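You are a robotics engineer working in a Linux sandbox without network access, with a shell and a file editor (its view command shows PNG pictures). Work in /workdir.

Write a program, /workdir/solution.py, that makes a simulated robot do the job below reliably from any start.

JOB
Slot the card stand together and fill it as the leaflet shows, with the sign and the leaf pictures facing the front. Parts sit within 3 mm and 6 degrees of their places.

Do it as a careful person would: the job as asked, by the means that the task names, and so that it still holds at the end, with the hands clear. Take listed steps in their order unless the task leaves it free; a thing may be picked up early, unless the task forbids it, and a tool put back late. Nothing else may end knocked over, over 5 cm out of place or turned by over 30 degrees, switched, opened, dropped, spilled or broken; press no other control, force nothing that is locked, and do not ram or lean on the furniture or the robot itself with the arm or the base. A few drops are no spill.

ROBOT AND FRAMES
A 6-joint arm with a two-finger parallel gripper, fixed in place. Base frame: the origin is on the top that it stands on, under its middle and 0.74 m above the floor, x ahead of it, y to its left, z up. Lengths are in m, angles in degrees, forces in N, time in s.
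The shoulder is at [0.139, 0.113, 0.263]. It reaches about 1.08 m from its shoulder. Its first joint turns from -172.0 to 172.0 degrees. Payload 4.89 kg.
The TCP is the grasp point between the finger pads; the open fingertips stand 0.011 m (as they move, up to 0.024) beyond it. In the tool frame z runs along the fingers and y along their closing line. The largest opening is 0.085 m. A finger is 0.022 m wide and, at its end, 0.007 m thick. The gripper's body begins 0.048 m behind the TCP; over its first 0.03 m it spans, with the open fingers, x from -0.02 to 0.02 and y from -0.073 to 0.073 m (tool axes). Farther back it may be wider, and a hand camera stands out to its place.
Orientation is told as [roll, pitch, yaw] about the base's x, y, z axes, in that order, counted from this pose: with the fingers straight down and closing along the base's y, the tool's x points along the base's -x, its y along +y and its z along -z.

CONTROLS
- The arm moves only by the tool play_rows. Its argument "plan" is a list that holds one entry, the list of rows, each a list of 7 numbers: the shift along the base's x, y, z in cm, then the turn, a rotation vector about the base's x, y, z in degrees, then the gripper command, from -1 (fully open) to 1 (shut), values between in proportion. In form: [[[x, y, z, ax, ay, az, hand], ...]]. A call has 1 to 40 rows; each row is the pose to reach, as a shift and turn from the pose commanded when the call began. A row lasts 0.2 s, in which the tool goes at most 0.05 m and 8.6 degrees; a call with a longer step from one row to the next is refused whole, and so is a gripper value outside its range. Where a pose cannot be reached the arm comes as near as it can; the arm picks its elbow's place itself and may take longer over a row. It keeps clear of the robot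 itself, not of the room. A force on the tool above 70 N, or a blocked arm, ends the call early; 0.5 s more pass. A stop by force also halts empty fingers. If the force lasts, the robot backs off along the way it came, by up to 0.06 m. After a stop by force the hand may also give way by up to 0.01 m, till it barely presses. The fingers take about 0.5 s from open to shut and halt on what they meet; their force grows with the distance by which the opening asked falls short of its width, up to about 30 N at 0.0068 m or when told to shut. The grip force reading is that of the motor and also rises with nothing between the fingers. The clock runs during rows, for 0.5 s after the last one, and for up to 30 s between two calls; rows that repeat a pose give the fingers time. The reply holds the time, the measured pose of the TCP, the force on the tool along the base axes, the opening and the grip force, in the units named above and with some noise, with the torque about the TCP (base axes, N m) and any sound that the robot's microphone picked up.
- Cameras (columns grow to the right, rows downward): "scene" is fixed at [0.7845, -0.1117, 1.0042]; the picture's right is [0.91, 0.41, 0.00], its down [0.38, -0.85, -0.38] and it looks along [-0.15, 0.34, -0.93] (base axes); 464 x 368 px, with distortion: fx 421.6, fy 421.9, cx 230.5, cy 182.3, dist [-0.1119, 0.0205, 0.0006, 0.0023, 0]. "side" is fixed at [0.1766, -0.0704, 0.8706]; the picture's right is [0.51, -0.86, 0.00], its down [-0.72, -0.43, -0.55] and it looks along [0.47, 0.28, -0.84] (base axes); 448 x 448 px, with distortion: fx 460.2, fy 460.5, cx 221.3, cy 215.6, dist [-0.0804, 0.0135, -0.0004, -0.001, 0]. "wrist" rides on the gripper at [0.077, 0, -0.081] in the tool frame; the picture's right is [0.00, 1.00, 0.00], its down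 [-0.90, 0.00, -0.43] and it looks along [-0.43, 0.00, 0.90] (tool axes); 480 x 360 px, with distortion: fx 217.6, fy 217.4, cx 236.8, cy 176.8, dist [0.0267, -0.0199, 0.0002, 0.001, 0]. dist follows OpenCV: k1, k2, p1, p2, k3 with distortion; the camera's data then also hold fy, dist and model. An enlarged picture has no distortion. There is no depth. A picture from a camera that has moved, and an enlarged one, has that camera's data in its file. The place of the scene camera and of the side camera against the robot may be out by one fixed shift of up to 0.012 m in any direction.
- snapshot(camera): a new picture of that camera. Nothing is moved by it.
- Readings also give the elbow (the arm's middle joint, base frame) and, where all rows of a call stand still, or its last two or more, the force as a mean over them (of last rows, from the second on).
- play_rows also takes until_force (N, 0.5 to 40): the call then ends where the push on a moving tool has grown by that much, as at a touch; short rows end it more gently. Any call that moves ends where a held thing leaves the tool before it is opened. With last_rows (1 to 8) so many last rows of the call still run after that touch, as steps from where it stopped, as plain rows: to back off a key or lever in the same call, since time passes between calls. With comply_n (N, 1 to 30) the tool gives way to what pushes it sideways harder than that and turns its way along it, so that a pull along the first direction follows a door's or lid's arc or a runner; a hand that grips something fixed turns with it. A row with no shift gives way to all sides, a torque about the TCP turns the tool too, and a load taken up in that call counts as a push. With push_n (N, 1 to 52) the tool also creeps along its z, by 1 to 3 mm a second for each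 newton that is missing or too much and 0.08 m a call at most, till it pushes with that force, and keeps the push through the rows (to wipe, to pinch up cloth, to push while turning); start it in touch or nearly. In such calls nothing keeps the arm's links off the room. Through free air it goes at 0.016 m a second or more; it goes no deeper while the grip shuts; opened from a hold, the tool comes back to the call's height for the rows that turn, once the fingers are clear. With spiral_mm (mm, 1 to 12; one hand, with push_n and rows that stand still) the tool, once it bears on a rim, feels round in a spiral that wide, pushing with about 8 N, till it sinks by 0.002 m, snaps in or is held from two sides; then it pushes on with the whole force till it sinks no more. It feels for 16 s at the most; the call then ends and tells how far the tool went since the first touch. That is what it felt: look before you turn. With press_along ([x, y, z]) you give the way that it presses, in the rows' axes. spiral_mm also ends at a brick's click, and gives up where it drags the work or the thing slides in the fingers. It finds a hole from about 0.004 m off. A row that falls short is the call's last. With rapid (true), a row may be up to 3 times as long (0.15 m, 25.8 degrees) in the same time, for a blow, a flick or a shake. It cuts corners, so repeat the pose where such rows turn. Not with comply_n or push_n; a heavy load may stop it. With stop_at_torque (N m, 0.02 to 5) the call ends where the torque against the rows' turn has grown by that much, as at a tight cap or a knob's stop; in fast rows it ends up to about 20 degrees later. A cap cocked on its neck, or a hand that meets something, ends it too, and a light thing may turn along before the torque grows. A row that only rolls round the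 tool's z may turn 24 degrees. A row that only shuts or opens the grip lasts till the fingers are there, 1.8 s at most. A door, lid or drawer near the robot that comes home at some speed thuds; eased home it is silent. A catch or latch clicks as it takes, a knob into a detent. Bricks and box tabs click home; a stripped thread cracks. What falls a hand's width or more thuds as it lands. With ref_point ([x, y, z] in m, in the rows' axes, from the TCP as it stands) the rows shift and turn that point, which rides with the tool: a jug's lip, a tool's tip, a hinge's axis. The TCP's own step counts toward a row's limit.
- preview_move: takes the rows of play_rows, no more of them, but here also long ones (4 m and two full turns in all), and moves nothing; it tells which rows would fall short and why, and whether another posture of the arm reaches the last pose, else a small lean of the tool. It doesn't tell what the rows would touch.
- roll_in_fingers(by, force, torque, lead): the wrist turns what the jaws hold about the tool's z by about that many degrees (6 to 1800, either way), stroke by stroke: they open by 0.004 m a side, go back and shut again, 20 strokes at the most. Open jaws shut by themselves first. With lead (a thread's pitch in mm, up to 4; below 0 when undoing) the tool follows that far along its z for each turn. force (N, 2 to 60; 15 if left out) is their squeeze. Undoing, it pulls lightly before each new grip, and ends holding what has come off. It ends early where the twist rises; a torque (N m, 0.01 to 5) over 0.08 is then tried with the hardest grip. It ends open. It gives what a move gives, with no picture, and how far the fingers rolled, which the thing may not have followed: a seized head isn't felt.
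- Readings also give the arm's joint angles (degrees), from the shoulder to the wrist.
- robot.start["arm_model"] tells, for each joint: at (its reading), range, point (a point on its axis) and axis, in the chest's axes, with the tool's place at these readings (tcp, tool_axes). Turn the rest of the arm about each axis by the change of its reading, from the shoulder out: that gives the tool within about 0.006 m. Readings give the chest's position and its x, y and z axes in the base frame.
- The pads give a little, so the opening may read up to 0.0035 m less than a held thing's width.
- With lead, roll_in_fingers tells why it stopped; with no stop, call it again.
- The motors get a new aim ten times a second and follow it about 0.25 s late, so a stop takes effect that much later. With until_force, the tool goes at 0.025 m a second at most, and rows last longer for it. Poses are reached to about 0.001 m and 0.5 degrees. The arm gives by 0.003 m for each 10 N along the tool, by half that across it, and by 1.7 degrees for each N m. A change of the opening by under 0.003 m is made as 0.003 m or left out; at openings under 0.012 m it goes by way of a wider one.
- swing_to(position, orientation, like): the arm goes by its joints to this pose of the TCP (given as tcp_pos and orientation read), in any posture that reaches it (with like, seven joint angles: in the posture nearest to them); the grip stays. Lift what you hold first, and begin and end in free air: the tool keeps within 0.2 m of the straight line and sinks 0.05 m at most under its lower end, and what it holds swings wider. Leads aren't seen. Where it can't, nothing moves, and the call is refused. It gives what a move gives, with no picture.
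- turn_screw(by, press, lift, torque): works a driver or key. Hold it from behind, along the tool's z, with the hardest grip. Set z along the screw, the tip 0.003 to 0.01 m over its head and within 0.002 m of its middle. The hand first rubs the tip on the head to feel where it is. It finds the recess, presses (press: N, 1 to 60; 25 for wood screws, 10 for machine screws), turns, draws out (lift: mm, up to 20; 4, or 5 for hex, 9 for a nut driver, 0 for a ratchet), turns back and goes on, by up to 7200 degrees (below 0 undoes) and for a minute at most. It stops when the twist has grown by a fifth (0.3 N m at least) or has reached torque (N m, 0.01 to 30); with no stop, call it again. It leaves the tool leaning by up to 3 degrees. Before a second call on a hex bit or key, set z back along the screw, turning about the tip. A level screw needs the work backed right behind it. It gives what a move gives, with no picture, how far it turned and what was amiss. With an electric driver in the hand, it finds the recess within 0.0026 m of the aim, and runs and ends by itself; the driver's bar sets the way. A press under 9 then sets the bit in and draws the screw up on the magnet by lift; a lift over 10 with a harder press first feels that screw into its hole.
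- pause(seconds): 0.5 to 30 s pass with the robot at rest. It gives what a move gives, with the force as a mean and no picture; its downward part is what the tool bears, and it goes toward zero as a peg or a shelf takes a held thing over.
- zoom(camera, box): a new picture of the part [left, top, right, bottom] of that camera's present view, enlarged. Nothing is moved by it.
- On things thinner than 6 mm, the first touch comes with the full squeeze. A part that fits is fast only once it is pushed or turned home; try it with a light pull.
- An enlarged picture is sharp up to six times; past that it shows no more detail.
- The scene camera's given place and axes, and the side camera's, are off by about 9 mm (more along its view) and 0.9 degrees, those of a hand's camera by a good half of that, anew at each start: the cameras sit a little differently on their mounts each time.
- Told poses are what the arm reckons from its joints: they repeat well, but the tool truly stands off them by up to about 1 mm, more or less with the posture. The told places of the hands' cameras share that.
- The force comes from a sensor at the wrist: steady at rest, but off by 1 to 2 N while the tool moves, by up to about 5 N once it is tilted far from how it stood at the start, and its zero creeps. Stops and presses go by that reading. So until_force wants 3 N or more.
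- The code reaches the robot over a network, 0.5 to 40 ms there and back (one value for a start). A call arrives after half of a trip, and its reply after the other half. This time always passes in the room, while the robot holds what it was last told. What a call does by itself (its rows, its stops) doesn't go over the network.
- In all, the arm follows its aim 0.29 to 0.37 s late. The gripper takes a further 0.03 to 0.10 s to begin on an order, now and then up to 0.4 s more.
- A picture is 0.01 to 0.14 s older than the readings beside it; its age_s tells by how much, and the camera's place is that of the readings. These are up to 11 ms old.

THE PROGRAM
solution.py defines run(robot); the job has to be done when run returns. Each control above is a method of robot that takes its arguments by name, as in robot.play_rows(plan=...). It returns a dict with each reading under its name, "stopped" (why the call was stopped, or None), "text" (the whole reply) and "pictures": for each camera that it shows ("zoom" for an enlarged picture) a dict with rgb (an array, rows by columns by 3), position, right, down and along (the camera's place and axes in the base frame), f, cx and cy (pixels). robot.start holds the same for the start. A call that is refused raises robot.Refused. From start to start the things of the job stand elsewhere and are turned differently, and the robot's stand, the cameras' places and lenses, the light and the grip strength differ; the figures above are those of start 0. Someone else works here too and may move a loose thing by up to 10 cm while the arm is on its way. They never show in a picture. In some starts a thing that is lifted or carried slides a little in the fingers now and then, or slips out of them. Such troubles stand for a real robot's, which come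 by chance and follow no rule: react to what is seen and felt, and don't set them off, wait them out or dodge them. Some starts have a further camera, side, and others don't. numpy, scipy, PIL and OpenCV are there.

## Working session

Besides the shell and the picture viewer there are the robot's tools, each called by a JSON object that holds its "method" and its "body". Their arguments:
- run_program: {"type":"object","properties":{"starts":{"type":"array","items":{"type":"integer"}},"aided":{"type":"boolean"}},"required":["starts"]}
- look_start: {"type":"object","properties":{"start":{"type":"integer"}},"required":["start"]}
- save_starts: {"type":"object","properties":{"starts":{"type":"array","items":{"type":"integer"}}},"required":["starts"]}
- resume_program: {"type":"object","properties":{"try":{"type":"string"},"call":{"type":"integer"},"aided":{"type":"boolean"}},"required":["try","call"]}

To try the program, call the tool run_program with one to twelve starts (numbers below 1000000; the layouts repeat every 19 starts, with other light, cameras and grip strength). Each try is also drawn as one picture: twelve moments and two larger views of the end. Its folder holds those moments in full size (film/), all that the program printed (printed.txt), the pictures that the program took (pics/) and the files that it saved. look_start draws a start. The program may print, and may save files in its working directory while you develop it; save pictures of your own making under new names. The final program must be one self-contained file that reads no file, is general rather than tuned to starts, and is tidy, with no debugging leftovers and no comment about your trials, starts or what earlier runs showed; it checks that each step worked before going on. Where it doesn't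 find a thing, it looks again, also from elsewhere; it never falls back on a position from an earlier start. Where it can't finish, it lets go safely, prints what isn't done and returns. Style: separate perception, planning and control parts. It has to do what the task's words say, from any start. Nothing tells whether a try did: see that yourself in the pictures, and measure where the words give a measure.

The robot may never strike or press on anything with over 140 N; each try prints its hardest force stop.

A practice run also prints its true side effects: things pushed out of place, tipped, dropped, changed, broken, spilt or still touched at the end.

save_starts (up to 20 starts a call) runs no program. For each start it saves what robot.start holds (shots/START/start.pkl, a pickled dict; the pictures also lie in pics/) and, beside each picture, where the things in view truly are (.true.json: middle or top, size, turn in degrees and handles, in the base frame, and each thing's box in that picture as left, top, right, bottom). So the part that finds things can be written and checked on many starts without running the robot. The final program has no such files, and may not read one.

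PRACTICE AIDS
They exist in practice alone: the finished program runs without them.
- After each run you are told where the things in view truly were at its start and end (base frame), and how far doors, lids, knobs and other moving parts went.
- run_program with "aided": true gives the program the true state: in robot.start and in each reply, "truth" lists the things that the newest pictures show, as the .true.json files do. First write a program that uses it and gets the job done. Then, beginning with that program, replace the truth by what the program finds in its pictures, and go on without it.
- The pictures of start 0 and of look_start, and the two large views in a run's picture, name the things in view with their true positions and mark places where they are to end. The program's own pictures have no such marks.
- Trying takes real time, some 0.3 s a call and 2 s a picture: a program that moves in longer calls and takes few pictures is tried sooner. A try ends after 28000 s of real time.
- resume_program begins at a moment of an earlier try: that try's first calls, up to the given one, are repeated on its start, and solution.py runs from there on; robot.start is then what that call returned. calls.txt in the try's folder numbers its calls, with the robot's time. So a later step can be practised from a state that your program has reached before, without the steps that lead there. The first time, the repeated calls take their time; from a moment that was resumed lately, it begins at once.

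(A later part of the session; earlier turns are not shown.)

```bash
cd /workdir; cat src/4_search.py
```

```text
# ======================================================================================
# Perception: searching
# ======================================================================================

def spread_out(shape, count):
    """That many of a shape's edge points, far from one another."""
    chosen, distances = [], np.linalg.norm(shape.points - shape.points.mean(0), axis=1)
    for _ in range(min(count, len(shape.points))):
        chosen.append(distances.argmax())
        away = np.linalg.norm(shape.points - shape.points[chosen[-1]], axis=1)
        distances = away if len(chosen) == 1 else np.minimum(distances, away)
    return shape.only(chosen)


def edge_scores(shape, frames, views, tolerance):
    """How well the shape's edges meet edges in the views at each of these poses, from 0 to 1."""
    scores = [np.zeros(0)]
    for first in range(0, len(frames), 4000):
        batch = frames[first:first + 4000]
        turns = batch[:, :3, :3].transpose(0, 2, 1)
        scores.append(agreement(shape.points @ turns + batch[:, None, :3, 3], shape.tangents @ turns, views, tolerance))
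    return np.concatenate(scores)


def agreement(points, tangents, views, tolerance):
    """How well each row of edge points meets edges in the views, from 0 to 1."""
    total = seen = 0
    for view in views:
        pixels, normals = view.across(points, tangents)
        misses = view.edge_misses(pixels, normals)
        shown = view.sees(pixels)
        total = total + (shown / (1 + (misses / (1 + tolerance * view.scale(points))) ** 2)).sum(1)
        seen = seen + shown.sum(1)
    return total / np.maximum(seen, points.shape[1] * max(len(views) - 1, 1))


def best_distinct(frames, scores, count, distance, angle):
    """The best-scoring poses, leaving out any that is close to a better one."""
    chosen, scores = [], scores.copy()
    while len(chosen) < count and len(scores) and scores.max() > 0:
        best = frames[scores.argmax()]
        chosen.append(best)
        near = np.linalg.norm(frames[:, :3, 3] - best[:3, 3], axis=1) < distance
        alike = np.einsum("nij,ij->n", frames[:, :3, :3], best[:3, :3]) > 1 + 2 * np.cos(angle)
        scores[near & alike] = 0
    return chosen


def plane_scores(views, colours, plane, places, tolerance):
    """For places on a plane, how well an edge in each direction meets edges of these colours."""
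    points = apply(plane, places)
    angles = np.pi * np.arange(DIRECTIONS) / DIRECTIONS
    total, seen = np.zeros((DIRECTIONS, len(points)), np.float32), np.zeros(len(points), np.float32)
    for view in views:
        pixels = view.project(points)
        shown = view.sees(pixels)
        pixels, limits = pixels[shown], 1 + tolerance * view.scale(points[shown])
        runs = [view.project(points[shown] + 0.1 * MM * axis) - pixels for axis in plane[:3, :2].T]
        normals = (np.cos(angles)[:, None, None] * runs[0] + np.sin(angles)[:, None, None] * runs[1]) @ [[0, 1], [-1, 0]]
        misses = np.maximum(view.edge_misses(pixels, normals), view.look_up(distance_to(view.coloured(*colours)), pixels) - 1)
        total[:, shown] += 1 / (1 + (misses / limits) ** 2)
        seen += shown
    return total / np.maximum(seen, 1)


def search_ground(shape, colours, views, grounds, extent, yaws, count, cell=3 * MM):
    """The likeliest poses of a shape that rests on one of the planes, within +-extent on it.

    Every place and yaw is scored by the shape's level upper edges; the best are scored again
    without rounding.
    """
    upper = shape.only((shape.normals[..., 2].max(1) > 0.99) & (abs(shape.tangents[:, 2]) < 0.01))
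    probes = spread_out(upper, 36)
    heights = probes.points[:, 2].round(3)
    border = int(np.linalg.norm(probes.points[:, :2], axis=1).max() / cell) + 2
    xs, ys = (steps(reach + border * cell, cell) for reach in extent)
    frames, rough = [], []
    for ground in grounds:
        maps = {height: plane_scores(views, colours, ground, grid(xs, ys, [height]), cell).reshape(-1, len(xs), len(ys))
                for height in set(heights)}
        for yaw in yaws:
            turned = pose(turn=[0, 0, yaw])
            shifts = np.round(apply(turned, probes.points)[:, :2] / cell).astype(int) + border
            score = sum(maps[height][direction, i:len(xs) - 2 * border + i, j:len(ys) - 2 * border + j]
                        for (i, j), height, direction
                        in zip(shifts, heights, direction_bin(probes.tangents @ turned[:2, :3].T)))
            i, j = np.nonzero(score >= np.maximum(cv2.dilate(score, np.ones((3, 3))), 0.35 * len(heights)))
            found = np.repeat(turned[None], len(i), 0)
            found[:, 0, 3], found[:, 1, 3] = xs[i + border], ys[j + border]
            frames.append(ground @ found)
            rough.append(score[i, j])
    frames = np.concatenate(frames)[np.argsort(-np.concatenate(rough))[:3000]]
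    scores = edge_scores(spread_out(upper, 90), frames, views, 0.6 * cell)
    return best_distinct(frames, scores, count, 12 * MM, 15 * DEG)


def lines_in_space(views, zone, known, count):
    """Poses along those straight edges in a zone, and off the known solid, on which the views agree best."""
    planes = [(view, view.rays(view.segments(zone, 70))) for view in views]
    found = [np.zeros((0, 2, 3))]
    for (first, rays), (second, others) in itertools.permutations(planes, 2):
        normals = unit(np.cross(others[:, 0], others[:, 1]))
        slants = np.einsum("mk,nek->mne", normals, rays)
        depths = (normals @ (second.eye - first.eye))[:, None, None] / np.where(abs(slants) < 0.1, 1e-6, slants)
        ends = (first.eye + depths[..., None] * rays).reshape(-1, 2, 3)
        ends = ends[(zone.clearance(ends) < 0).all(1)]
        found.append(ends[known.clearance(ends.mean(1)) > 1.5 * MM])
    ends = np.concatenate(found)
    runs = (ends[:, 1] - ends[:, 0]) * np.sign((ends[:, 1] - ends[:, 0]) @ [0.8, 0.5, 0.3])[:, None]
    lengths = np.linalg.norm(runs, axis=1)
    scores = agreement(np.linspace(ends[:, 0], ends[:, 1], 9, axis=1), unit(runs)[:, None], views, 0)
    scores *= np.minimum(lengths / 0.06, 1) ** 0.25 * (lengths < 0.15)
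    best = np.argsort(-scores)[:20 * count]
    frames = np.array([frame_along(ends[i].mean(0), unit(runs[i])) for i in best]).reshape(-1, 4, 4)
    return best_distinct(frames, scores[best], count, 10 * MM, 10 * DEG)


def search_space(kind, views, zone, known, count):
    """The likeliest poses of a part that rests in any way in a zone, on its floor or on the known solid.

    Each point of a face's outline is laid on each straight edge in sight and rolled about it.
    """
    lines = lines_in_space(views, zone, known, 30)
    eye = np.mean([view.eye for view in views], 0)
    rolls = np.array([pose(turn=[angle, 0, 0]) for angle in np.arange(0, 360, 5) * DEG])
    frames, scores = [np.zeros((0, 4, 4))], [np.zeros(0)]
    for face in (-1,) if kind.symmetric else (-1, 1):
        anchors, probes = spread_out(kind.outline(face), 90), spread_out(kind.outline(face), 14)
        mounts = np.array([inverse(frame_along(point, way * tangent)) for way in (-1, 1)
                           for point, tangent in zip(anchors.points, anchors.tangents)])
        mounts = (rolls[:, None] @ mounts).reshape(-1, 4, 4)
        for line in lines:
            tried = line @ mounts
            tried = tried[(tried[:, :3, 1] * (eye - tried[:, :3, 3])).sum(1) * face > 0]
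            tried = tried[(zone.clearance(probes.points @ tried[:, :3, :3].transpose(0, 2, 1)
                                          + tried[:, None, :3, 3]) < 0).all(1)]
            tried = tried[np.argsort(-edge_scores(probes, tried, views, 3 * MM))[:150]]
            frames.append(tried)
            scores.append(edge_scores(anchors, tried, views, 2 * MM))
    return best_distinct(np.concatenate(frames), np.concatenate(scores), count, 5 * MM, 8 * DEG)


def best_nearby(shape, guess, changes, views, others, tolerance, count=1):
    """Among small changes of a guessed pose, those whose visible edges best meet the views'."""
    frames, scores = guess @ changes, np.zeros(len(changes))
    for view in views:
        shown = shape.only(view.visible(shape.at(guess), others))
        for direction in set(shown.directions):
            probes = spread_out(shown.only(shown.directions == direction), 30)
            scores += edge_scores(probes, frames, [view], tolerance) * min(len(probes.points), 16)
    return best_distinct(frames, scores, count, 2 * MM, 2 * DEG) or [guess]


NUDGES = np.array([pose([x, y, 0], [0, 0, yaw])
                   for x, y, yaw in grid(steps(6 * MM, 1 * MM), steps(4 * MM, 0.8 * MM), steps(3 * DEG, 1 * DEG))])


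def fit_resting(shape, guess, views, spread, others=Solid(), slack=0.2 * MM):
    """Fit a shape that rests within some millimetres of the guess; spread is told in level axes."""
    level = levelled(guess)
    tilt = inverse(level) @ guess
    start = best_nearby(shape.at(tilt), level, NUDGES, views, others, 0.7 * MM)[0]
    reaches = (5 * MM, 2.5 * MM) if spread[2] > 5 * MM else (2.2 * MM,)
    fit = fit_pose(shape.at(tilt), start, views, spread, others=others, reaches=reaches, slack=slack)
    return replace(fit, pose=fit.pose @ tilt)


def fit_all(shape, guesses, views, spread, **options):
    """The fits from all these guesses, the best first."""
    fits = [fit_resting(shape, guess, views, spread, **options) for guess in guesses]
    return sorted(fits, key=lambda fit: -fit.support * min(fit.count, 120))


def calibrate(shape, views, sightings):
    """The hand camera's pose on the tool, and the fit of the level shape that tells it.

    `sightings` are the shape's poses as each of the views has it. They give the first estimate,
    which the edges in the views then refine.
    """
    level = levelled(sightings[0])
    on_tool = inverse(views[0].tool) @ views[0].pose
    seen = [inverse(view.pose) @ sighting for view, sighting in zip(views, sightings)]
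    corners = grid([-0.05, 0.05], [-0.05, 0.05], [0])
    spread = np.array([20 * MM] * 3 + [3 * DEG] + [8 * MM] * 3 + [1 * DEG] * 3)

    def poses(values):
        return level @ pose(values[:3], [0, 0, values[3]]), on_tool @ pose(values[4:7], values[7:])

    def misses(values):
        part, camera = poses(values)
        apart = [apply(view.tool @ camera @ frame, corners) - apply(part, corners) for view, frame in zip(views, seen)]
        return np.r_[np.ravel(apart) / MM, values / spread]

    def arrange(values, view):
        part, camera = poses(rough + values)
        return part, view.tool @ camera

    rough = least_squares(misses, np.zeros(len(spread)), x_scale=spread).x
    values, fit = adjust(shape, views, arrange, spread, slack=0.12 * MM)
    return poses(rough + values)[1], fit


@lru_cache
def face_points(kind):
    """Points spread over a part's front and back face, clear of its rim and of its holder."""
    length, thickness, height = kind.size
    points = grid(steps(length / 2, 2 * MM), [0], np.arange(HOLDER_HEIGHT + 6 * MM, height, 2 * MM))
    inside = [kind.shape.solid.clearance(points + shift) < 1e-6 for shift in 7 * MM * grid([-1, 1], [0], [-1, 1])]
    return [points[np.all(inside, 0)] + [0, side * (thickness / 2 + 0.2 * MM), 0] for side in (-1, 1)]


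@dataclass
class Face:
    """What a broad face shows: the share of each colour, and how much print stands out on it."""
    colours: dict
    contrast: float
    view: View


def read_faces(kind, frame, views, others):
    """The front and the back face, each from the view that shows most of it; None if none does."""
    faces = []
    for side, points in zip((-1, 1), face_points(kind)):
        points, face, most = apply(frame, points), None, 0
        for view in views:
            pixels = view.project(points)
            squareness = unit(view.eye - points) @ frame[:3, 1] * side
            shown = view.sees(pixels) & (squareness > 0.15) & ~others.hides(points, view.eye)
            area = (shown * squareness * view.scale(points) ** 2).sum()
            if shown.mean() > 0.3 and area > most:
                dark, pale = np.percentile(view.look_up(view.rgb.min(2), pixels[shown]), [12, 88])
                colours = {name: view.look_up(view.coloured(name), pixels[shown]).mean() for name in COLOURS}
                face, most = Face(colours, (pale - dark) / (pale + dark + 30), view), area
        faces.append(face)
    return faces


# ======================================================================================
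# Perception: recognising the kit
# ======================================================================================

ALL_ROUND = np.arange(-180, 180, 3) * DEG
ON_THE_TABLE = [4 * MM, 4 * MM, 1 * MM, 0.15 * DEG, 0.15 * DEG, 3 * DEG]
IN_A_HOLDER = [4 * MM, 4 * MM, 1 * MM, 1 * DEG, 0.3 * DEG, 3 * DEG]
UNCALIBRATED = [10 * MM, 10 * MM, 10 * MM, 1.2 * DEG, 1.2 * DEG, 4 * DEG]
ANYHOW = [4 * MM] * 3 + [4 * DEG] * 3
IN_THE_FINGERS = [3 * MM, 1.2 * MM, 3 * MM, 0.05 * DEG, 3 * DEG, 0.5 * DEG]
PRINT_CONTRAST = 0.25
LEAF_TIPS = MM * np.vstack([grid([-26, -23, -20], [-7.5], [59, 62, 65]), grid([19, 23, 27], [-7.5], [45, 48])])
LOOKOUT_REACH = 0.2
PAD = pose([0, 0, 13 * MM])
SLIDES = np.array([PAD @ pose([x, 0, z], [0, pitch, 0]) @ inverse(PAD) for x, z, pitch in
                   grid(steps(7 * MM, 1 * MM), steps(3 * MM, 1.5 * MM), steps(15 * DEG, 1 * DEG))])


def spot_base(shape, view):
    """Where a fixed camera's picture of the whole table may show the base, the likeliest first."""
    table = pose([0.55, 0, 10 * MM])
    guesses = search_ground(shape, ["wood"], [view], [table], (0.55, 0.9), ALL_ROUND, 12, cell=4 * MM)
    fits = [fit_pose(shape, guess, [view], [10 * MM, 10 * MM, 2 * MM, 0.01, 0.01, 0.08], reaches=(10 * MM,))
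            for guess in guesses]
    frames, scores = np.array([fit.pose for fit in fits]), np.array([fit.support * fit.count for fit in fits])
    return best_distinct(frames, scores, 3, 0.1, np.pi)


def find_stand(bench, views, near, extent, spread=ON_THE_TABLE, held=Solid()):
    """The fit of the stand within some distance of a level pose, or None."""
    shape = bench.stand()
    grounds = [raised(near, lift) for lift in steps(1.5 * spread[2], 5 * MM)]
    guesses = search_ground(shape, ["wood"], views, grounds, (extent, extent), ALL_ROUND, 8) if extent else [near]
    fits = fit_all(shape, guesses, views, spread, others=held)
    least = 0.7 if bench.placed else 0.86
    return next((fit for fit in fits if fit.support > least and fit.count > 70), None)


def recognise(bench, part, frame, views, others):
    """The pose of a thing of the part's shape, turned to suit its print; None if it isn't that part."""
    kind = part.kind
    faces = read_faces(kind, frame, views, others)
    shares = {name: max([face.colours[name] for face in faces if face], default=0) for name in COLOURS}
    if shares[part.colour] < 0.12 or (not part.printed and shares["teal"] > 0.15):
        return None
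    if not part.printed:
        backward = kind.symmetric and frame[:3, 0] @ bench.base[:3, 0] < 0
        return kind.turned_over(frame, 2) if backward else frame
    front, back = (PRINT_CONTRAST if face is None else face.contrast for face in faces)
    frame, face = (frame, faces[0]) if front > back else (kind.turned_over(frame, 2), faces[1])
    if kind is not BOX or face is None:
        return frame
    return max([frame, kind.turned_over(frame, 1)], key=lambda way: face.view.look_up(
        face.view.coloured(part.colour), face.view.project(apply(way, LEAF_TIPS))).mean())


def rests(kind, frame, floor, others, tolerance):
    """Whether a part at this pose touches the floor or the other things, and sinks into neither."""
    inner = np.mean(face_points(kind), 0)[::7]
    points = apply(frame, np.vstack([kind.shape.points, inner]))
    lowest = min(points[:, 2].min() - floor, others.clearance(points).min())
    sunk = (others.clearance(apply(frame, inner)) < 0).mean()
    return abs(lowest) < tolerance and sunk < 0.1


def upright_guesses(part, views, near, others):
    """Poses at which a part may stand upright near a level pose, clear of other things."""
    kind = part.kind
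    colours = {part.colour, "wood"} if kind.slotted else [part.colour]
    yaws = ALL_ROUND[abs(ALL_ROUND) <= np.pi / 2] if kind.symmetric else ALL_ROUND
    guesses = search_ground(kind.exposed, colours, views, [near], (LOOKOUT_REACH,) * 2, yaws, 16)
    return [guess for guess in guesses if others.clearance(apply(guess, face_points(kind)[0])).min() > 0][:8]


def find_delivered(bench, part, views, near):
    """The pose of a part that stands in its holder near a level pose, or None."""
    known = bench.things(part)
    guesses = upright_guesses(part, [view.without(known) for view in views], near, known.solid)
    fits = fit_all(part.kind.exposed, guesses, views, IN_A_HOLDER, others=known.solid)
    poses = (recognise(bench, part, fit.pose, views, known.solid)
             for fit in fits if fit.support > 0.7 and fit.count > 55)
    return next((frame for frame in poses if frame is not None), None)


def fit_fallen(bench, part, guesses, views, reaches):
    """The best fit of a part that lies in any way, from these guesses; None if none is that part."""
    kind, others = part.kind, bench.things(part).solid
    centred, middle = kind.shape.at(pose(-kind.middle)), pose(kind.middle)
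    fits = [fit_pose(centred, guess @ middle, views, ANYHOW, others=others, reaches=reaches, slack=0.3 * MM)
            for guess in guesses]
    for fit in sorted(fits, key=lambda fit: -fit.merit):
        frame = fit.pose @ inverse(middle)
        if fit.support > 0.62 and fit.count > 60 and rests(kind, frame, bench.floor, others, 3.5 * MM):
            frame = recognise(bench, part, frame, views, others)
            if frame is not None:
                return replace(fit, pose=frame)
    return None


def find_fallen(bench, part, views, near):
    """The fit of a part that stands or lies in any way near a level pose, or None."""
    known = bench.things(part)
    fresh = [view.without(known) for view in views]
    zone = Solid.box([-LOOKOUT_REACH, -LOOKOUT_REACH, -4 * MM], [LOOKOUT_REACH, LOOKOUT_REACH, 0.26]).at(near)
    guesses = [guess for guess in search_space(part.kind, fresh, zone, known.solid, 100)
               if rests(part.kind, guess, bench.floor, known.solid, 12 * MM)]
    guesses = guesses[:20] + upright_guesses(part, fresh, near, known.solid)[:4]
    return fit_fallen(bench, part, guesses, views, (5 * MM, 3 * MM, 1.5 * MM))


def refit_fallen(bench, part, frame, views):
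    """The fit of a part in closer views, which also tell a rail's top from its foot; or None."""
    ways = [frame, part.kind.turned_over(frame, 1)] if part.kind is RAIL else [frame]
    shifts = np.vstack([np.zeros(3), 3 * MM * np.eye(3), -3 * MM * np.eye(3)])
    return fit_fallen(bench, part, [way @ pose(shift) for way in ways for shift in shifts], views, (3 * MM, 1.5 * MM))


def seems_seated(bench, part, views):
    """Whether a part that was let go at its seat shows there, rather than stuck above it or aside."""
    seat, others = bench.base @ part.seat, bench.things(part).solid
    fits = [fit_resting(part.shape, raised(seat, lift), views, IN_A_HOLDER, others) for lift in (0, 6 * MM, 12 * MM)]
    best = max(fits, key=lambda fit: fit.merit + 3 * bench.is_seated(part, fit.pose))
    return best.support > 0.72 and bench.is_seated(part, best.pose)


def fit_held(part, held, views):
    """The fit of a held part in the tool's frame; `held` is where it last was in that frame."""
    shape, tool = part.shape.at(held), views[0].tool
    guesses = [tool]
    for sag in np.arange(0, 32 * MM, 7.5 * MM):
        guesses += best_nearby(shape, raised(tool, -sag), SLIDES, views, Solid(), 0.5 * MM, count=4)
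    fits = [fit_pose(shape, guess, views, IN_THE_FINGERS, reaches=(1.8 * MM, 0.8 * MM)) for guess in guesses]

    def credit(fit):
        slide = inverse(tool @ PAD) @ fit.pose @ PAD
        sag = -(tool[:3, :3] @ slide[:3, 3])[2]
        askew = np.sqrt(max(slide[:3, 3] @ slide[:3, 3] - max(sag, 0) ** 2, 0))
        return fit.merit - 0.5 * np.log1p(np.array([sag / (2 * MM), askew / MM, turn_of(slide)[1] / DEG]) ** 2).sum()

    best = max(fits, key=credit)
    return replace(best, pose=inverse(tool) @ best.pose @ held)
```

```bash
cd /workdir; cat src/5_plan.py src/6_control.py
```

```text
# ======================================================================================
# Planning
# ======================================================================================

class Kinematics:
    """The arm's joints, as told by the robot's own model of them."""
    TURNING = [0, 1, 3, 4, 5, 6]
    LEAST_ELBOW = 14 * DEG
    WRIST_BEND = 20 * DEG, 160 * DEG

    def __init__(self, start):
        model = start["arm_model"]
        chest = pose(start["chest position"])
        chest[:3, :3] = np.array(start["chest axes"]).T
        self.zero = DEG * np.array(model["at"])[self.TURNING]
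        self.limits = DEG * np.array(model["range"])[self.TURNING] + [3 * DEG, -3 * DEG]
        self.limits[2, 0] = self.LEAST_ELBOW
        self.most_roll = self.limits[5, 1] - 5 * DEG
        self.limits[4:] = self.WRIST_BEND, (-np.inf, np.inf)
        self.points = apply(chest, model["point"])[self.TURNING]
        self.axes = unit(np.array(model["axis"])[self.TURNING] @ chest[:3, :3].T)
        self.tool = pose(start["tcp_pos"]) @ orientation_of(start)

    def forward(self, joints):
        """The tool's pose, and a point on each joint's axis with that axis."""
        frame, points, axes = np.eye(4), [], []
        for point, axis, angle in zip(self.points, self.axes, joints - self.zero):
            points.append(apply(frame, point))
            axes.append(frame[:3, :3] @ axis)
            frame = frame @ pose(point, axis * angle) @ pose(-point)
        return frame @ self.tool, np.array(points), np.array(axes)

    def solve(self, goal):
        """The joints that reach a tool pose in the arm's working posture, or None."""
        joints = self.zero
        for _ in range(20):
            tool, points, axes = self.forward(joints)
            error = np.concatenate([goal[:3, 3] - tool[:3, 3], 0.3 * turn_of(goal @ inverse(tool))])
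            if np.linalg.norm(error) < 0.3 * MM:
                joints = np.append(joints[:5], (joints[5] + np.pi) % (2 * np.pi) - np.pi)
                return joints if abs(joints[5]) < self.most_roll else None
            slopes = np.hstack([np.cross(axes, tool[:3, 3] - points), 0.3 * axes]).T
            change = np.linalg.solve(slopes.T @ slopes + 1e-5 * np.eye(6), slopes.T @ error)
            joints = np.clip(joints + change / max(1, abs(change).max() / 0.5), *self.limits.T)
        return None

    def body(self, joints):
        """Centres and radii of balls that cover the forearm, the wrist and the hand's body."""
        tool, points, axes = self.forward(joints)
        elbow, wrist, bend, roll = points[2:]
        down = unit(roll - bend)
        links = [(elbow, wrist, 0.042),
                 (wrist - 0.02 * unit(bend - wrist), bend, 0.043),
                 (bend - 0.02 * down, roll, 0.043),
                 (roll, apply(tool, [0, 0, -0.11]), 0.043),
                 (apply(tool, [0, 0, -0.11]), apply(tool, [0, 0, -0.085]), 0.038),
                 (apply(tool, [0.04, 0, -0.11]), apply(tool, [0.083, 0, -0.093]), 0.024)]
        centres, radii = [], []
        for start, end, radius in links:
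            count = 2 + int(np.linalg.norm(end - start) / 0.025)
            centres.append(np.linspace(start, end, count))
            radii.append(np.full(count, radius))
        return np.concatenate(centres), np.concatenate(radii)


def orientation_of(reading):
    turn = Rotation.from_euler("xyz", reading["orientation"], degrees=True).as_rotvec()
    return pose(turn=turn) @ FINGERS_DOWN


def hand_pose(position, yaw, lean=0.0):
    """The tool with its camera toward `yaw + 180 degrees`, its fingers leaning toward `yaw`."""
    return pose(position, [0, 0, yaw]) @ pose(turn=[0, -lean, 0]) @ FINGERS_DOWN


def viewpoint(target, distance, yaw, lean=0.0, above_axis=0.0):
    """The tool pose whose camera sees the target from that distance, by an angle above its axis."""
    tool = hand_pose([0, 0, 0], yaw, lean)
    slant = CAMERA_SLANT - above_axis
    sight = CAMERA_PLACE + distance * np.array([-np.sin(slant), 0, np.cos(slant)])
    return shifted(tool, target - apply(tool, sight))


def path_poses(start, waypoints, step, turn_step):
    """Poses along straight lines through the waypoints, no farther apart than the steps."""
    poses = []
    for goal in waypoints:
        distance, angle = gap(start, goal)
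        count = int(np.ceil(max(distance / step, angle / turn_step, 1e-6)))
        poses += [blend(start, goal, k / count) for k in range(1, count + 1)]
        start = goal
    return poses


def viewpoints(kinematics, target, heading, choices, above_axis=9 * DEG):
    """Those viewpoints that the arm reaches, out of (distance, yaw from heading, lean) in degrees."""
    tools = (viewpoint(target, distance, heading + yaw * DEG, lean * DEG, above_axis)
             for distance, yaw, lean in choices)
    return [tool for tool in tools if kinematics.solve(tool) is not None]


def lifted(kinematics, tool, height):
    """A tool pose raised to at least that height, or as far as the arm reaches."""
    tools = (raised(tool, lift) for lift in np.arange(height - tool[2, 3], 0, -8 * MM))
    return next((higher for higher in tools if kinematics.solve(higher) is not None), tool)


def hand_outline(opening, load):
    """The outermost points of the hand and of its load, in the tool's frame."""
    return np.vstack([finger_hulls(opening).reshape(-1, 3), CAMERA_CORNER, load])


def route(kinematics, start, goal, outline, height):
    """Waypoints that lead up, across and down, with the outline's points crossing above that height.

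    The outline is given in the tool's frame. The tool turns the way that the joints allow.
    """
    ends = [kinematics.solve(frame) for frame in (start, goal)]
    waypoints = []
    for share in np.linspace(0, 1, 5):
        tool = blend(start, goal, share)
        if 0 < share < 1 and all(joints is not None for joints in ends):
            tool[:3, :3] = kinematics.forward(ends[0] + share * (ends[1] - ends[0]))[0][:3, :3]
        waypoints.append(lifted(kinematics, tool, height - (outline @ tool[2, :3]).min()))
    return waypoints + [goal]


# ======================================================================================
# Planning: grasps, and moves that stand a fallen part up
# ======================================================================================

STAND_OFF, HOVER, RELEASE = 60 * MM, 35 * MM, 10 * MM
LEANS = steps(60 * DEG, 15 * DEG)
UPRIGHT = [np.eye(4)]
ON_END = [pose(turn=[0, way * np.pi / 2, 0]) for way in (-1, 1)]
FLAT = [pose(turn=[way * np.pi / 2, 0, 0]) for way in (-1, 1)]


@dataclass(eq=False)
class Grasp:
    tool: np.ndarray  # in the part's frame
    width: float  # between the pads once they hold it
    opening: float  # between them on the way there

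    @property
    def by_faces(self):
        return abs(self.tool[1, 1]) > 0.9


def pinch(site, width, leeway, yaw, lean):
    """The grasp that closes along a site's y, with a fingertip's corner down at the site's level."""
    tips = hand_pose([0, 0, FINGER_WIDTH / 2 * abs(np.sin(lean))], yaw, lean)
    return Grasp(backed_off(site @ tips, fingertip(width)), width, min(width + leeway, FULL_OPENING))


@lru_cache
def seat_grasps(kind):
    """Grasps by the faces from above, with which a part can go into the stand; the squarest first."""
    x, z = kind.pinch
    choices = grid(np.array([0, 8, 14, 19, 23, 26, 30]) * DEG, steps(36 * MM, 12 * MM), [0, np.pi])
    choices = choices[np.argsort(abs(choices) @ [1 / (8 * DEG), 1 / (14 * MM), 0.01])]
    grasps = (pinch(pose([x + offset, 0, z]), kind.size[1], 22 * MM, yaw, lean) for lean, offset, yaw in choices)
    return [grasp for grasp in grasps if grip_area(kind, grasp) > 200 * MM ** 2]


def face_grasps(kind):
    """Grasps by the faces, from all round the outline."""
    rim = spread_out(kind.outline(1), 22)
    for point, outward in zip(rim.points * [1, 0, 1], rim.normals[:, 0]):
        site = pose_from(point - 18 * MM * outward, [0, 1, 0], outward)
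        yield from (pinch(site, kind.size[1], 20 * MM, yaw, lean) for lean in LEANS for yaw in (0, np.pi))


def edge_grasps(kind, frame):
    """Grasps with level pads on two opposite edges of a part that lies at this pose."""
    rim, up, taken = kind.outline(1), frame[2, :3], []
    points, normals = rim.points * [1, 0, 1], rim.normals[:, 0]
    for i, j in zip(*np.nonzero(np.triu(normals @ normals.T < -0.99))):
        span, middle, along = (points[i] - points[j]) @ normals[i], (points[i] + points[j]) / 2, rim.tangents[i]
        closing = unit(np.cross(up, along))
        opposite = abs((points[i] - points[j]) @ along) < 3 * MM and 15 * MM < span < FULL_OPENING - 6 * MM
        level = abs(up @ along) < 0.75 and abs(closing @ normals[i]) > np.cos(32 * DEG)
        if opposite and level and all(np.linalg.norm(middle - other) > 6 * MM for other in taken):
            taken.append(middle)
            outward = np.cross(along, closing)
            width, depth = abs(np.array([closing, outward]) @ np.array([span * normals[i], [0, kind.size[1], 0]]).T).sum(1)
            for short, lean, yaw in itertools.product((-4 * MM, 0.7 * MM, 1.8 * MM), LEANS, (0, np.pi)):
                site = pose_from(middle - (depth / 2 - short) * outward, closing, outward)
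                yield pinch(site, width, 12 * MM, yaw, lean)


def grip_area(kind, grasp):
    """The lesser of the two pads' areas of contact."""
    cell = 1.5 * MM
    pad = grid(steps(FINGER_WIDTH / 2 - cell, cell), [grasp.width / 2 - 0.7 * MM],
               fingertip(grasp.width) - np.arange(cell / 2, 34 * MM, cell))
    return min((kind.shape.solid.clearance(apply(grasp.tool, pad * [1, side, 1])) < 0).sum()
               for side in (-1, 1)) * cell ** 2


def slant(tool):
    """The angle of the fingers from straight down."""
    return np.arccos(np.clip(-tool[2, 2], -1, 1))


class Room:
    """Tells where the arm can take or leave a part without touching anything else."""

    def __init__(self, kinematics, bench, part, *ignored):
        self.kinematics, self.bench, self.part, self.kind = kinematics, bench, part, part.kind
        self.things = bench.things(part, *ignored)
        self.low, self.high = bench.ground()
        self.leaflet = Solid.box([-1, self.high[1] + 35 * MM, 0], [1, 1, 0.29]).at(bench.base)

    def above_floor(self, tool, grasp):
        return all(apply(tool, finger_hulls(opening))[..., 2].min() > self.bench.floor + 0.2 * MM
                   for opening in (grasp.width, grasp.opening))

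    @staticmethod
    def hand_clear(tool, opening, things):
        corners, points = finger_hulls(opening).reshape(-1, 3), apply(inverse(tool), things.points)
        near = points[((points > corners.min(0)) & (points < corners.max(0))).all(1)]
        return (finger_solid(opening).clearance(near).min(initial=1) > 0.2 * MM
                and things.solid.clearance(apply(tool, corners)).min() > 0.2 * MM)

    def arm_clear(self, tool, things):
        joints = self.kinematics.solve(tool)
        if joints is None:
            return False
        centres, radii = self.kinematics.body(joints)
        room = np.min([Solid.union([things.solid, self.leaflet]).clearance(centres),
                       centres[:, 2] - self.bench.floor - 25 * MM], 0)
        return (room > radii + 3 * MM).all()

    def allows(self, frame, grasp):
        """Whether the hand gets to and from the part at this pose, both with it and without it."""
        tool = frame @ grasp.tool
        everything = Shape.union([self.things, self.kind.shape.at(frame)])
        away = backed_off(tool, STAND_OFF)
        empty = [backed_off(tool, share * STAND_OFF) for share in (0, 0.2, 0.5, 1)] + [raised(away, 50 * MM)]
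        return (self.above_floor(tool, grasp)
                and all(self.hand_clear(each, grasp.opening, everything) for each in empty)
                and all(self.hand_clear(raised(tool, lift * MM), grasp.width, self.things) for lift in (0, 20, 50))
                and all(self.arm_clear(each, everything) for each in (tool, away, raised(tool, HOVER))))

    def passes(self, frame, place, grasp):
        """Whether the part, and the hand that has it, get across from above one pose to above another."""
        held = inverse(grasp.tool)
        outline = hand_outline(grasp.width, apply(held, self.kind.corners))
        start, goal = (raised(each @ grasp.tool, HOVER) for each in (frame, place))
        waypoints = route(self.kinematics, start, goal, outline, self.bench.top() + HOVER)
        return all(self.things.solid.clearance(apply(tool @ held, self.kind.shape.points[::3])).min() > 8 * MM
                   and self.hand_clear(tool, grasp.width, self.things)
                   for tool in path_poses(waypoints[0], waypoints[1:-1], 15 * MM, 10 * DEG))

    def seat_grasp(self, frame):
        """A grasp with which the part goes straight from this pose to its seat, or None."""
        above = raised(self.bench.base @ self.part.seat, self.kind.entry)
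        return next((grasp for grasp in seat_grasps(self.kind)
                     if self.seats(grasp) and self.allows(frame, grasp) and self.passes(frame, above, grasp)), None)

    @lru_cache(maxsize=200)
    def seats(self, grasp):
        """Whether the hand can put the part in its seat with this grasp, and let go."""
        tool = self.bench.base @ self.part.seat @ grasp.tool
        return (self.hand_clear(tool, self.kind.size[1] + RELEASE, self.things)
                and all(self.arm_clear(raised(tool, lift), self.things) for lift in (0, self.kind.entry + HOVER)))

    def resting(self, attitude, spot, yaw):
        """The part's pose on the floor, with its middle over a spot that is given in the base's frame."""
        turned = pose(turn=[0, 0, yaw]) @ attitude @ pose(-self.kind.middle)
        return self.bench.base @ shifted(turned, [*spot, -apply(turned, self.kind.corners)[:, 2].min()])

    @cached_property
    def spots(self):
        """The roomiest spots on the kit's ground, in the base's frame."""
        spots = grid(*(np.arange(low + 20 * MM, high - 20 * MM, 15 * MM) for low, high in zip(self.low, self.high)))
        taken = apply(inverse(self.bench.base), self.things.points[::3])[:, :2]
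        room = np.minimum(np.linalg.norm(spots[:, None] - taken, axis=2).min(1),
                          np.minimum(spots - self.low, self.high - spots).min(1) + 20 * MM)
        room *= self.things.solid.clearance(apply(self.bench.base, np.c_[spots, np.full(len(spots), 5 * MM)])) > 0
        frames = best_distinct(np.array([pose([*spot, 0]) for spot in spots]), room, 10, 40 * MM, np.pi)
        return [frame[:2, 3] for frame in frames]

    def places(self, attitude, grasp):
        """Free poses on the floor at which the part can be left with this grasp."""
        for spot, yaw in itertools.product(self.spots, np.arange(0, 360, 30) * DEG):
            frame = self.resting(attitude, spot, yaw)
            points = apply(frame, self.kind.shape.points[::3])
            shadow = points * [1, 1, 0] + [0, 0, self.bench.floor + 5 * MM]
            flat = apply(inverse(self.bench.base), shadow)[:, :2]
            if (((flat > self.low) & (flat < self.high)).all()
                    and self.things.solid.clearance(np.vstack([points, shadow])).min() > 12 * MM
                    and self.allows(frame, grasp)):
                yield frame

    def options(self, frame, attitudes):
        """Pairs of a grasp at this pose and an attitude to leave the part in, the safest first."""
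        rated = []
        for grasp in itertools.chain(face_grasps(self.kind), edge_grasps(self.kind, frame)):
            tool = frame @ grasp.tool
            ends = [(self.resting(attitude, [0, 0], 0) @ grasp.tool, attitude) for attitude in attitudes
                    if slant(tool) < 76 * DEG and slant(attitude @ grasp.tool) < 76 * DEG]
            ends = [(end, attitude) for end, attitude in ends if self.above_floor(end, grasp)]
            area = grip_area(self.kind, grasp) if ends and self.above_floor(tool, grasp) else 0
            if area > 18 * MM ** 2:
                lever = np.linalg.norm(apply(grasp.tool, [0, 0, fingertip(grasp.width)]) - self.kind.middle)
                cost = 8 * MM / np.sqrt(area) * (1.5 + lever / (40 * MM)) + slant(tool) ** 2
                rated += [(cost + slant(end) ** 2, grasp, attitude) for end, attitude in ends]
        return ((grasp, attitude) for _, grasp, attitude in sorted(rated, key=lambda entry: entry[0])
                if self.allows(frame, grasp))

    def move(self, frame, attitudes, useful=lambda place: True):
        """A grasp at this pose and a useful place to leave the part at in one of the attitudes; or None."""
        moves = ((grasp, place) for grasp, attitude in itertools.islice(self.options(frame, attitudes), 24)
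                 for place in itertools.islice(self.places(attitude, grasp), 3) if self.passes(frame, place, grasp))
        return next((move for move in itertools.islice(moves, 18) if useful(move[1])), None)

    def stand_up(self, frame):
        """A move that leaves the part upright and ready to be taken to its seat, or None."""
        return self.move(frame, UPRIGHT, self.seat_grasp)

    def progress(self, frame):
        """A move that stands the part up, or else makes that easier; or None."""
        return self.stand_up(frame) or self.move(frame, ON_END, self.stand_up) or self.move(frame, FLAT)


def next_move(kinematics, bench, part):
    """What to move for a part that can't go straight to its seat: (thing, grasp, place), or None.

    The thing is the part itself if the hand can get at it, or else a neighbour that is in the way.
    """
    move = Room(kinematics, bench, part).progress(part.pose)
    if move:
        return part, *move
    points = apply(part.pose, part.shape.points)
    loose = {other: other.shape.solid.at(other.pose).clearance(points).min() for other in bench.parts
             if other is not part and other not in bench.placed and other.pose is not None}
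    for other in sorted(loose, key=loose.get)[:2]:
        move = loose[other] < 50 * MM and Room(kinematics, bench, other).progress(other.pose)
        if move:
            return other, *move
    return None


# ======================================================================================
# Control: the arm and its camera
# ======================================================================================

class Setback(Exception):
    """A step didn't work, and may work when it is begun anew."""


class Arm:
    """Moves the tool by poses in the base frame and keeps the newest reading."""
    MOST_ROWS = 40

    def __init__(self, robot):
        self.robot = robot
        self.kinematics = Kinematics(robot.start)
        self.reading = robot.start
        self.opening = self.width

    @property
    def tool(self):
        return pose(self.reading["tcp_pos"]) @ orientation_of(self.reading)

    @property
    def width(self):
        return self.reading["width"]

    def play(self, poses, **options):
        """Play the poses as rows. Returns whether they ran to their end."""
        command = float(np.clip(1 - 2 * self.opening / FULL_OPENING, -1, 1))
        start = self.tool
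        for first in range(0, len(poses), self.MOST_ROWS):
            chunk = poses[first:first + self.MOST_ROWS]
            rows = [[*(100 * (goal[:3, 3] - start[:3, 3])).tolist(),
                     *(turn_of(goal @ inverse(start)) / DEG).tolist(), command] for goal in chunk]
            self.reading = self.robot.play_rows(plan=[rows], **options)
            if self.reading["stopped"]:
                return False
            start = chunk[-1]
        return True

    def move(self, *waypoints, step=30 * MM):
        """Move through free air."""
        poses = path_poses(self.tool, waypoints, step, 6 * DEG)
        if not self.play(poses + poses[-1:]):
            raise Setback(self.reading["stopped"])

    def feel(self, goal, force, step=4 * MM):
        """Move slowly toward a pose. Returns whether the tool met something on the way."""
        poses = path_poses(self.tool, [goal], step, 3 * DEG)
        return not self.play(poses + poses[-1:], until_force=force)

    def travel(self, goal, height, load=np.zeros((0, 3))):
        """Go to a pose, crossing with the hand and the points of its load above a height."""
        self.move(*route(self.kinematics, self.tool, goal, hand_outline(self.opening, load), height))

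    def expect(self, goal):
        distance, angle = gap(self.tool, goal)
        if distance > 4 * MM or angle > 3 * DEG:
            raise Setback("the arm fell short of its goal")

    def set_opening(self, opening):
        self.opening = opening
        self.play([self.tool] * 3)


class Eyes:
    """Takes pictures with the hand camera, and knows how that camera sits on the tool."""

    def __init__(self, robot, arm):
        self.robot, self.arm = robot, arm
        self.sample = robot.start["pictures"]["wrist"]
        self.told = inverse(arm.tool) @ told_pose(self.sample)
        self.camera = self.told

    def view_of(self, picture):
        """The tool's position is taken from the arm's reading, its turn from the finer camera data."""
        tool = told_pose(picture) @ inverse(self.told)
        tool[:3, 3] = self.arm.tool[:3, 3]
        return View(picture, tool, self.camera, finger_solid(self.arm.width))

    def expected(self):
        """The camera as it now stands, without a new picture."""
        return View(self.sample, self.arm.tool, self.camera, finger_solid(self.arm.width))

    def look(self):
        return self.view_of(self.robot.snapshot(camera="wrist")["pictures"]["wrist"])

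    def look_at(self, points, margin=15):
        """A picture that is enlarged as far as these points, with a margin in pixels, allow."""
        view = self.expected()
        pixels = np.clip(view.project(points), 0, view.size)
        low, high = pixels.min(0) - margin, pixels.max(0) + margin
        size = view.size * np.clip(((high - low) / view.size).max(), 1 / 5, 0.95)
        corner = np.clip((low + high - size) / 2, 0, view.size - size)
        box = np.r_[corner, corner + size].round().astype(int).tolist()
        return self.view_of(self.robot.zoom(camera="wrist", box=box)["pictures"]["zoom"])

    def look_at_ends(self, shape):
        """Enlarged pictures of a held plate's ends, with room for it to have slid in the fingers."""
        local = shape.at(inverse(self.arm.tool))
        shown = self.expected().visible(shape) & (local.directions == 1)
        ends = [shape.points[shown & side] for side in (local.points[:, 0] > 0, local.points[:, 0] <= 0)]
        return [self.look_at(np.vstack([end, end - [0, 0, 20 * MM]]), 28) for end in ends if len(end)] or [self.look()]
```

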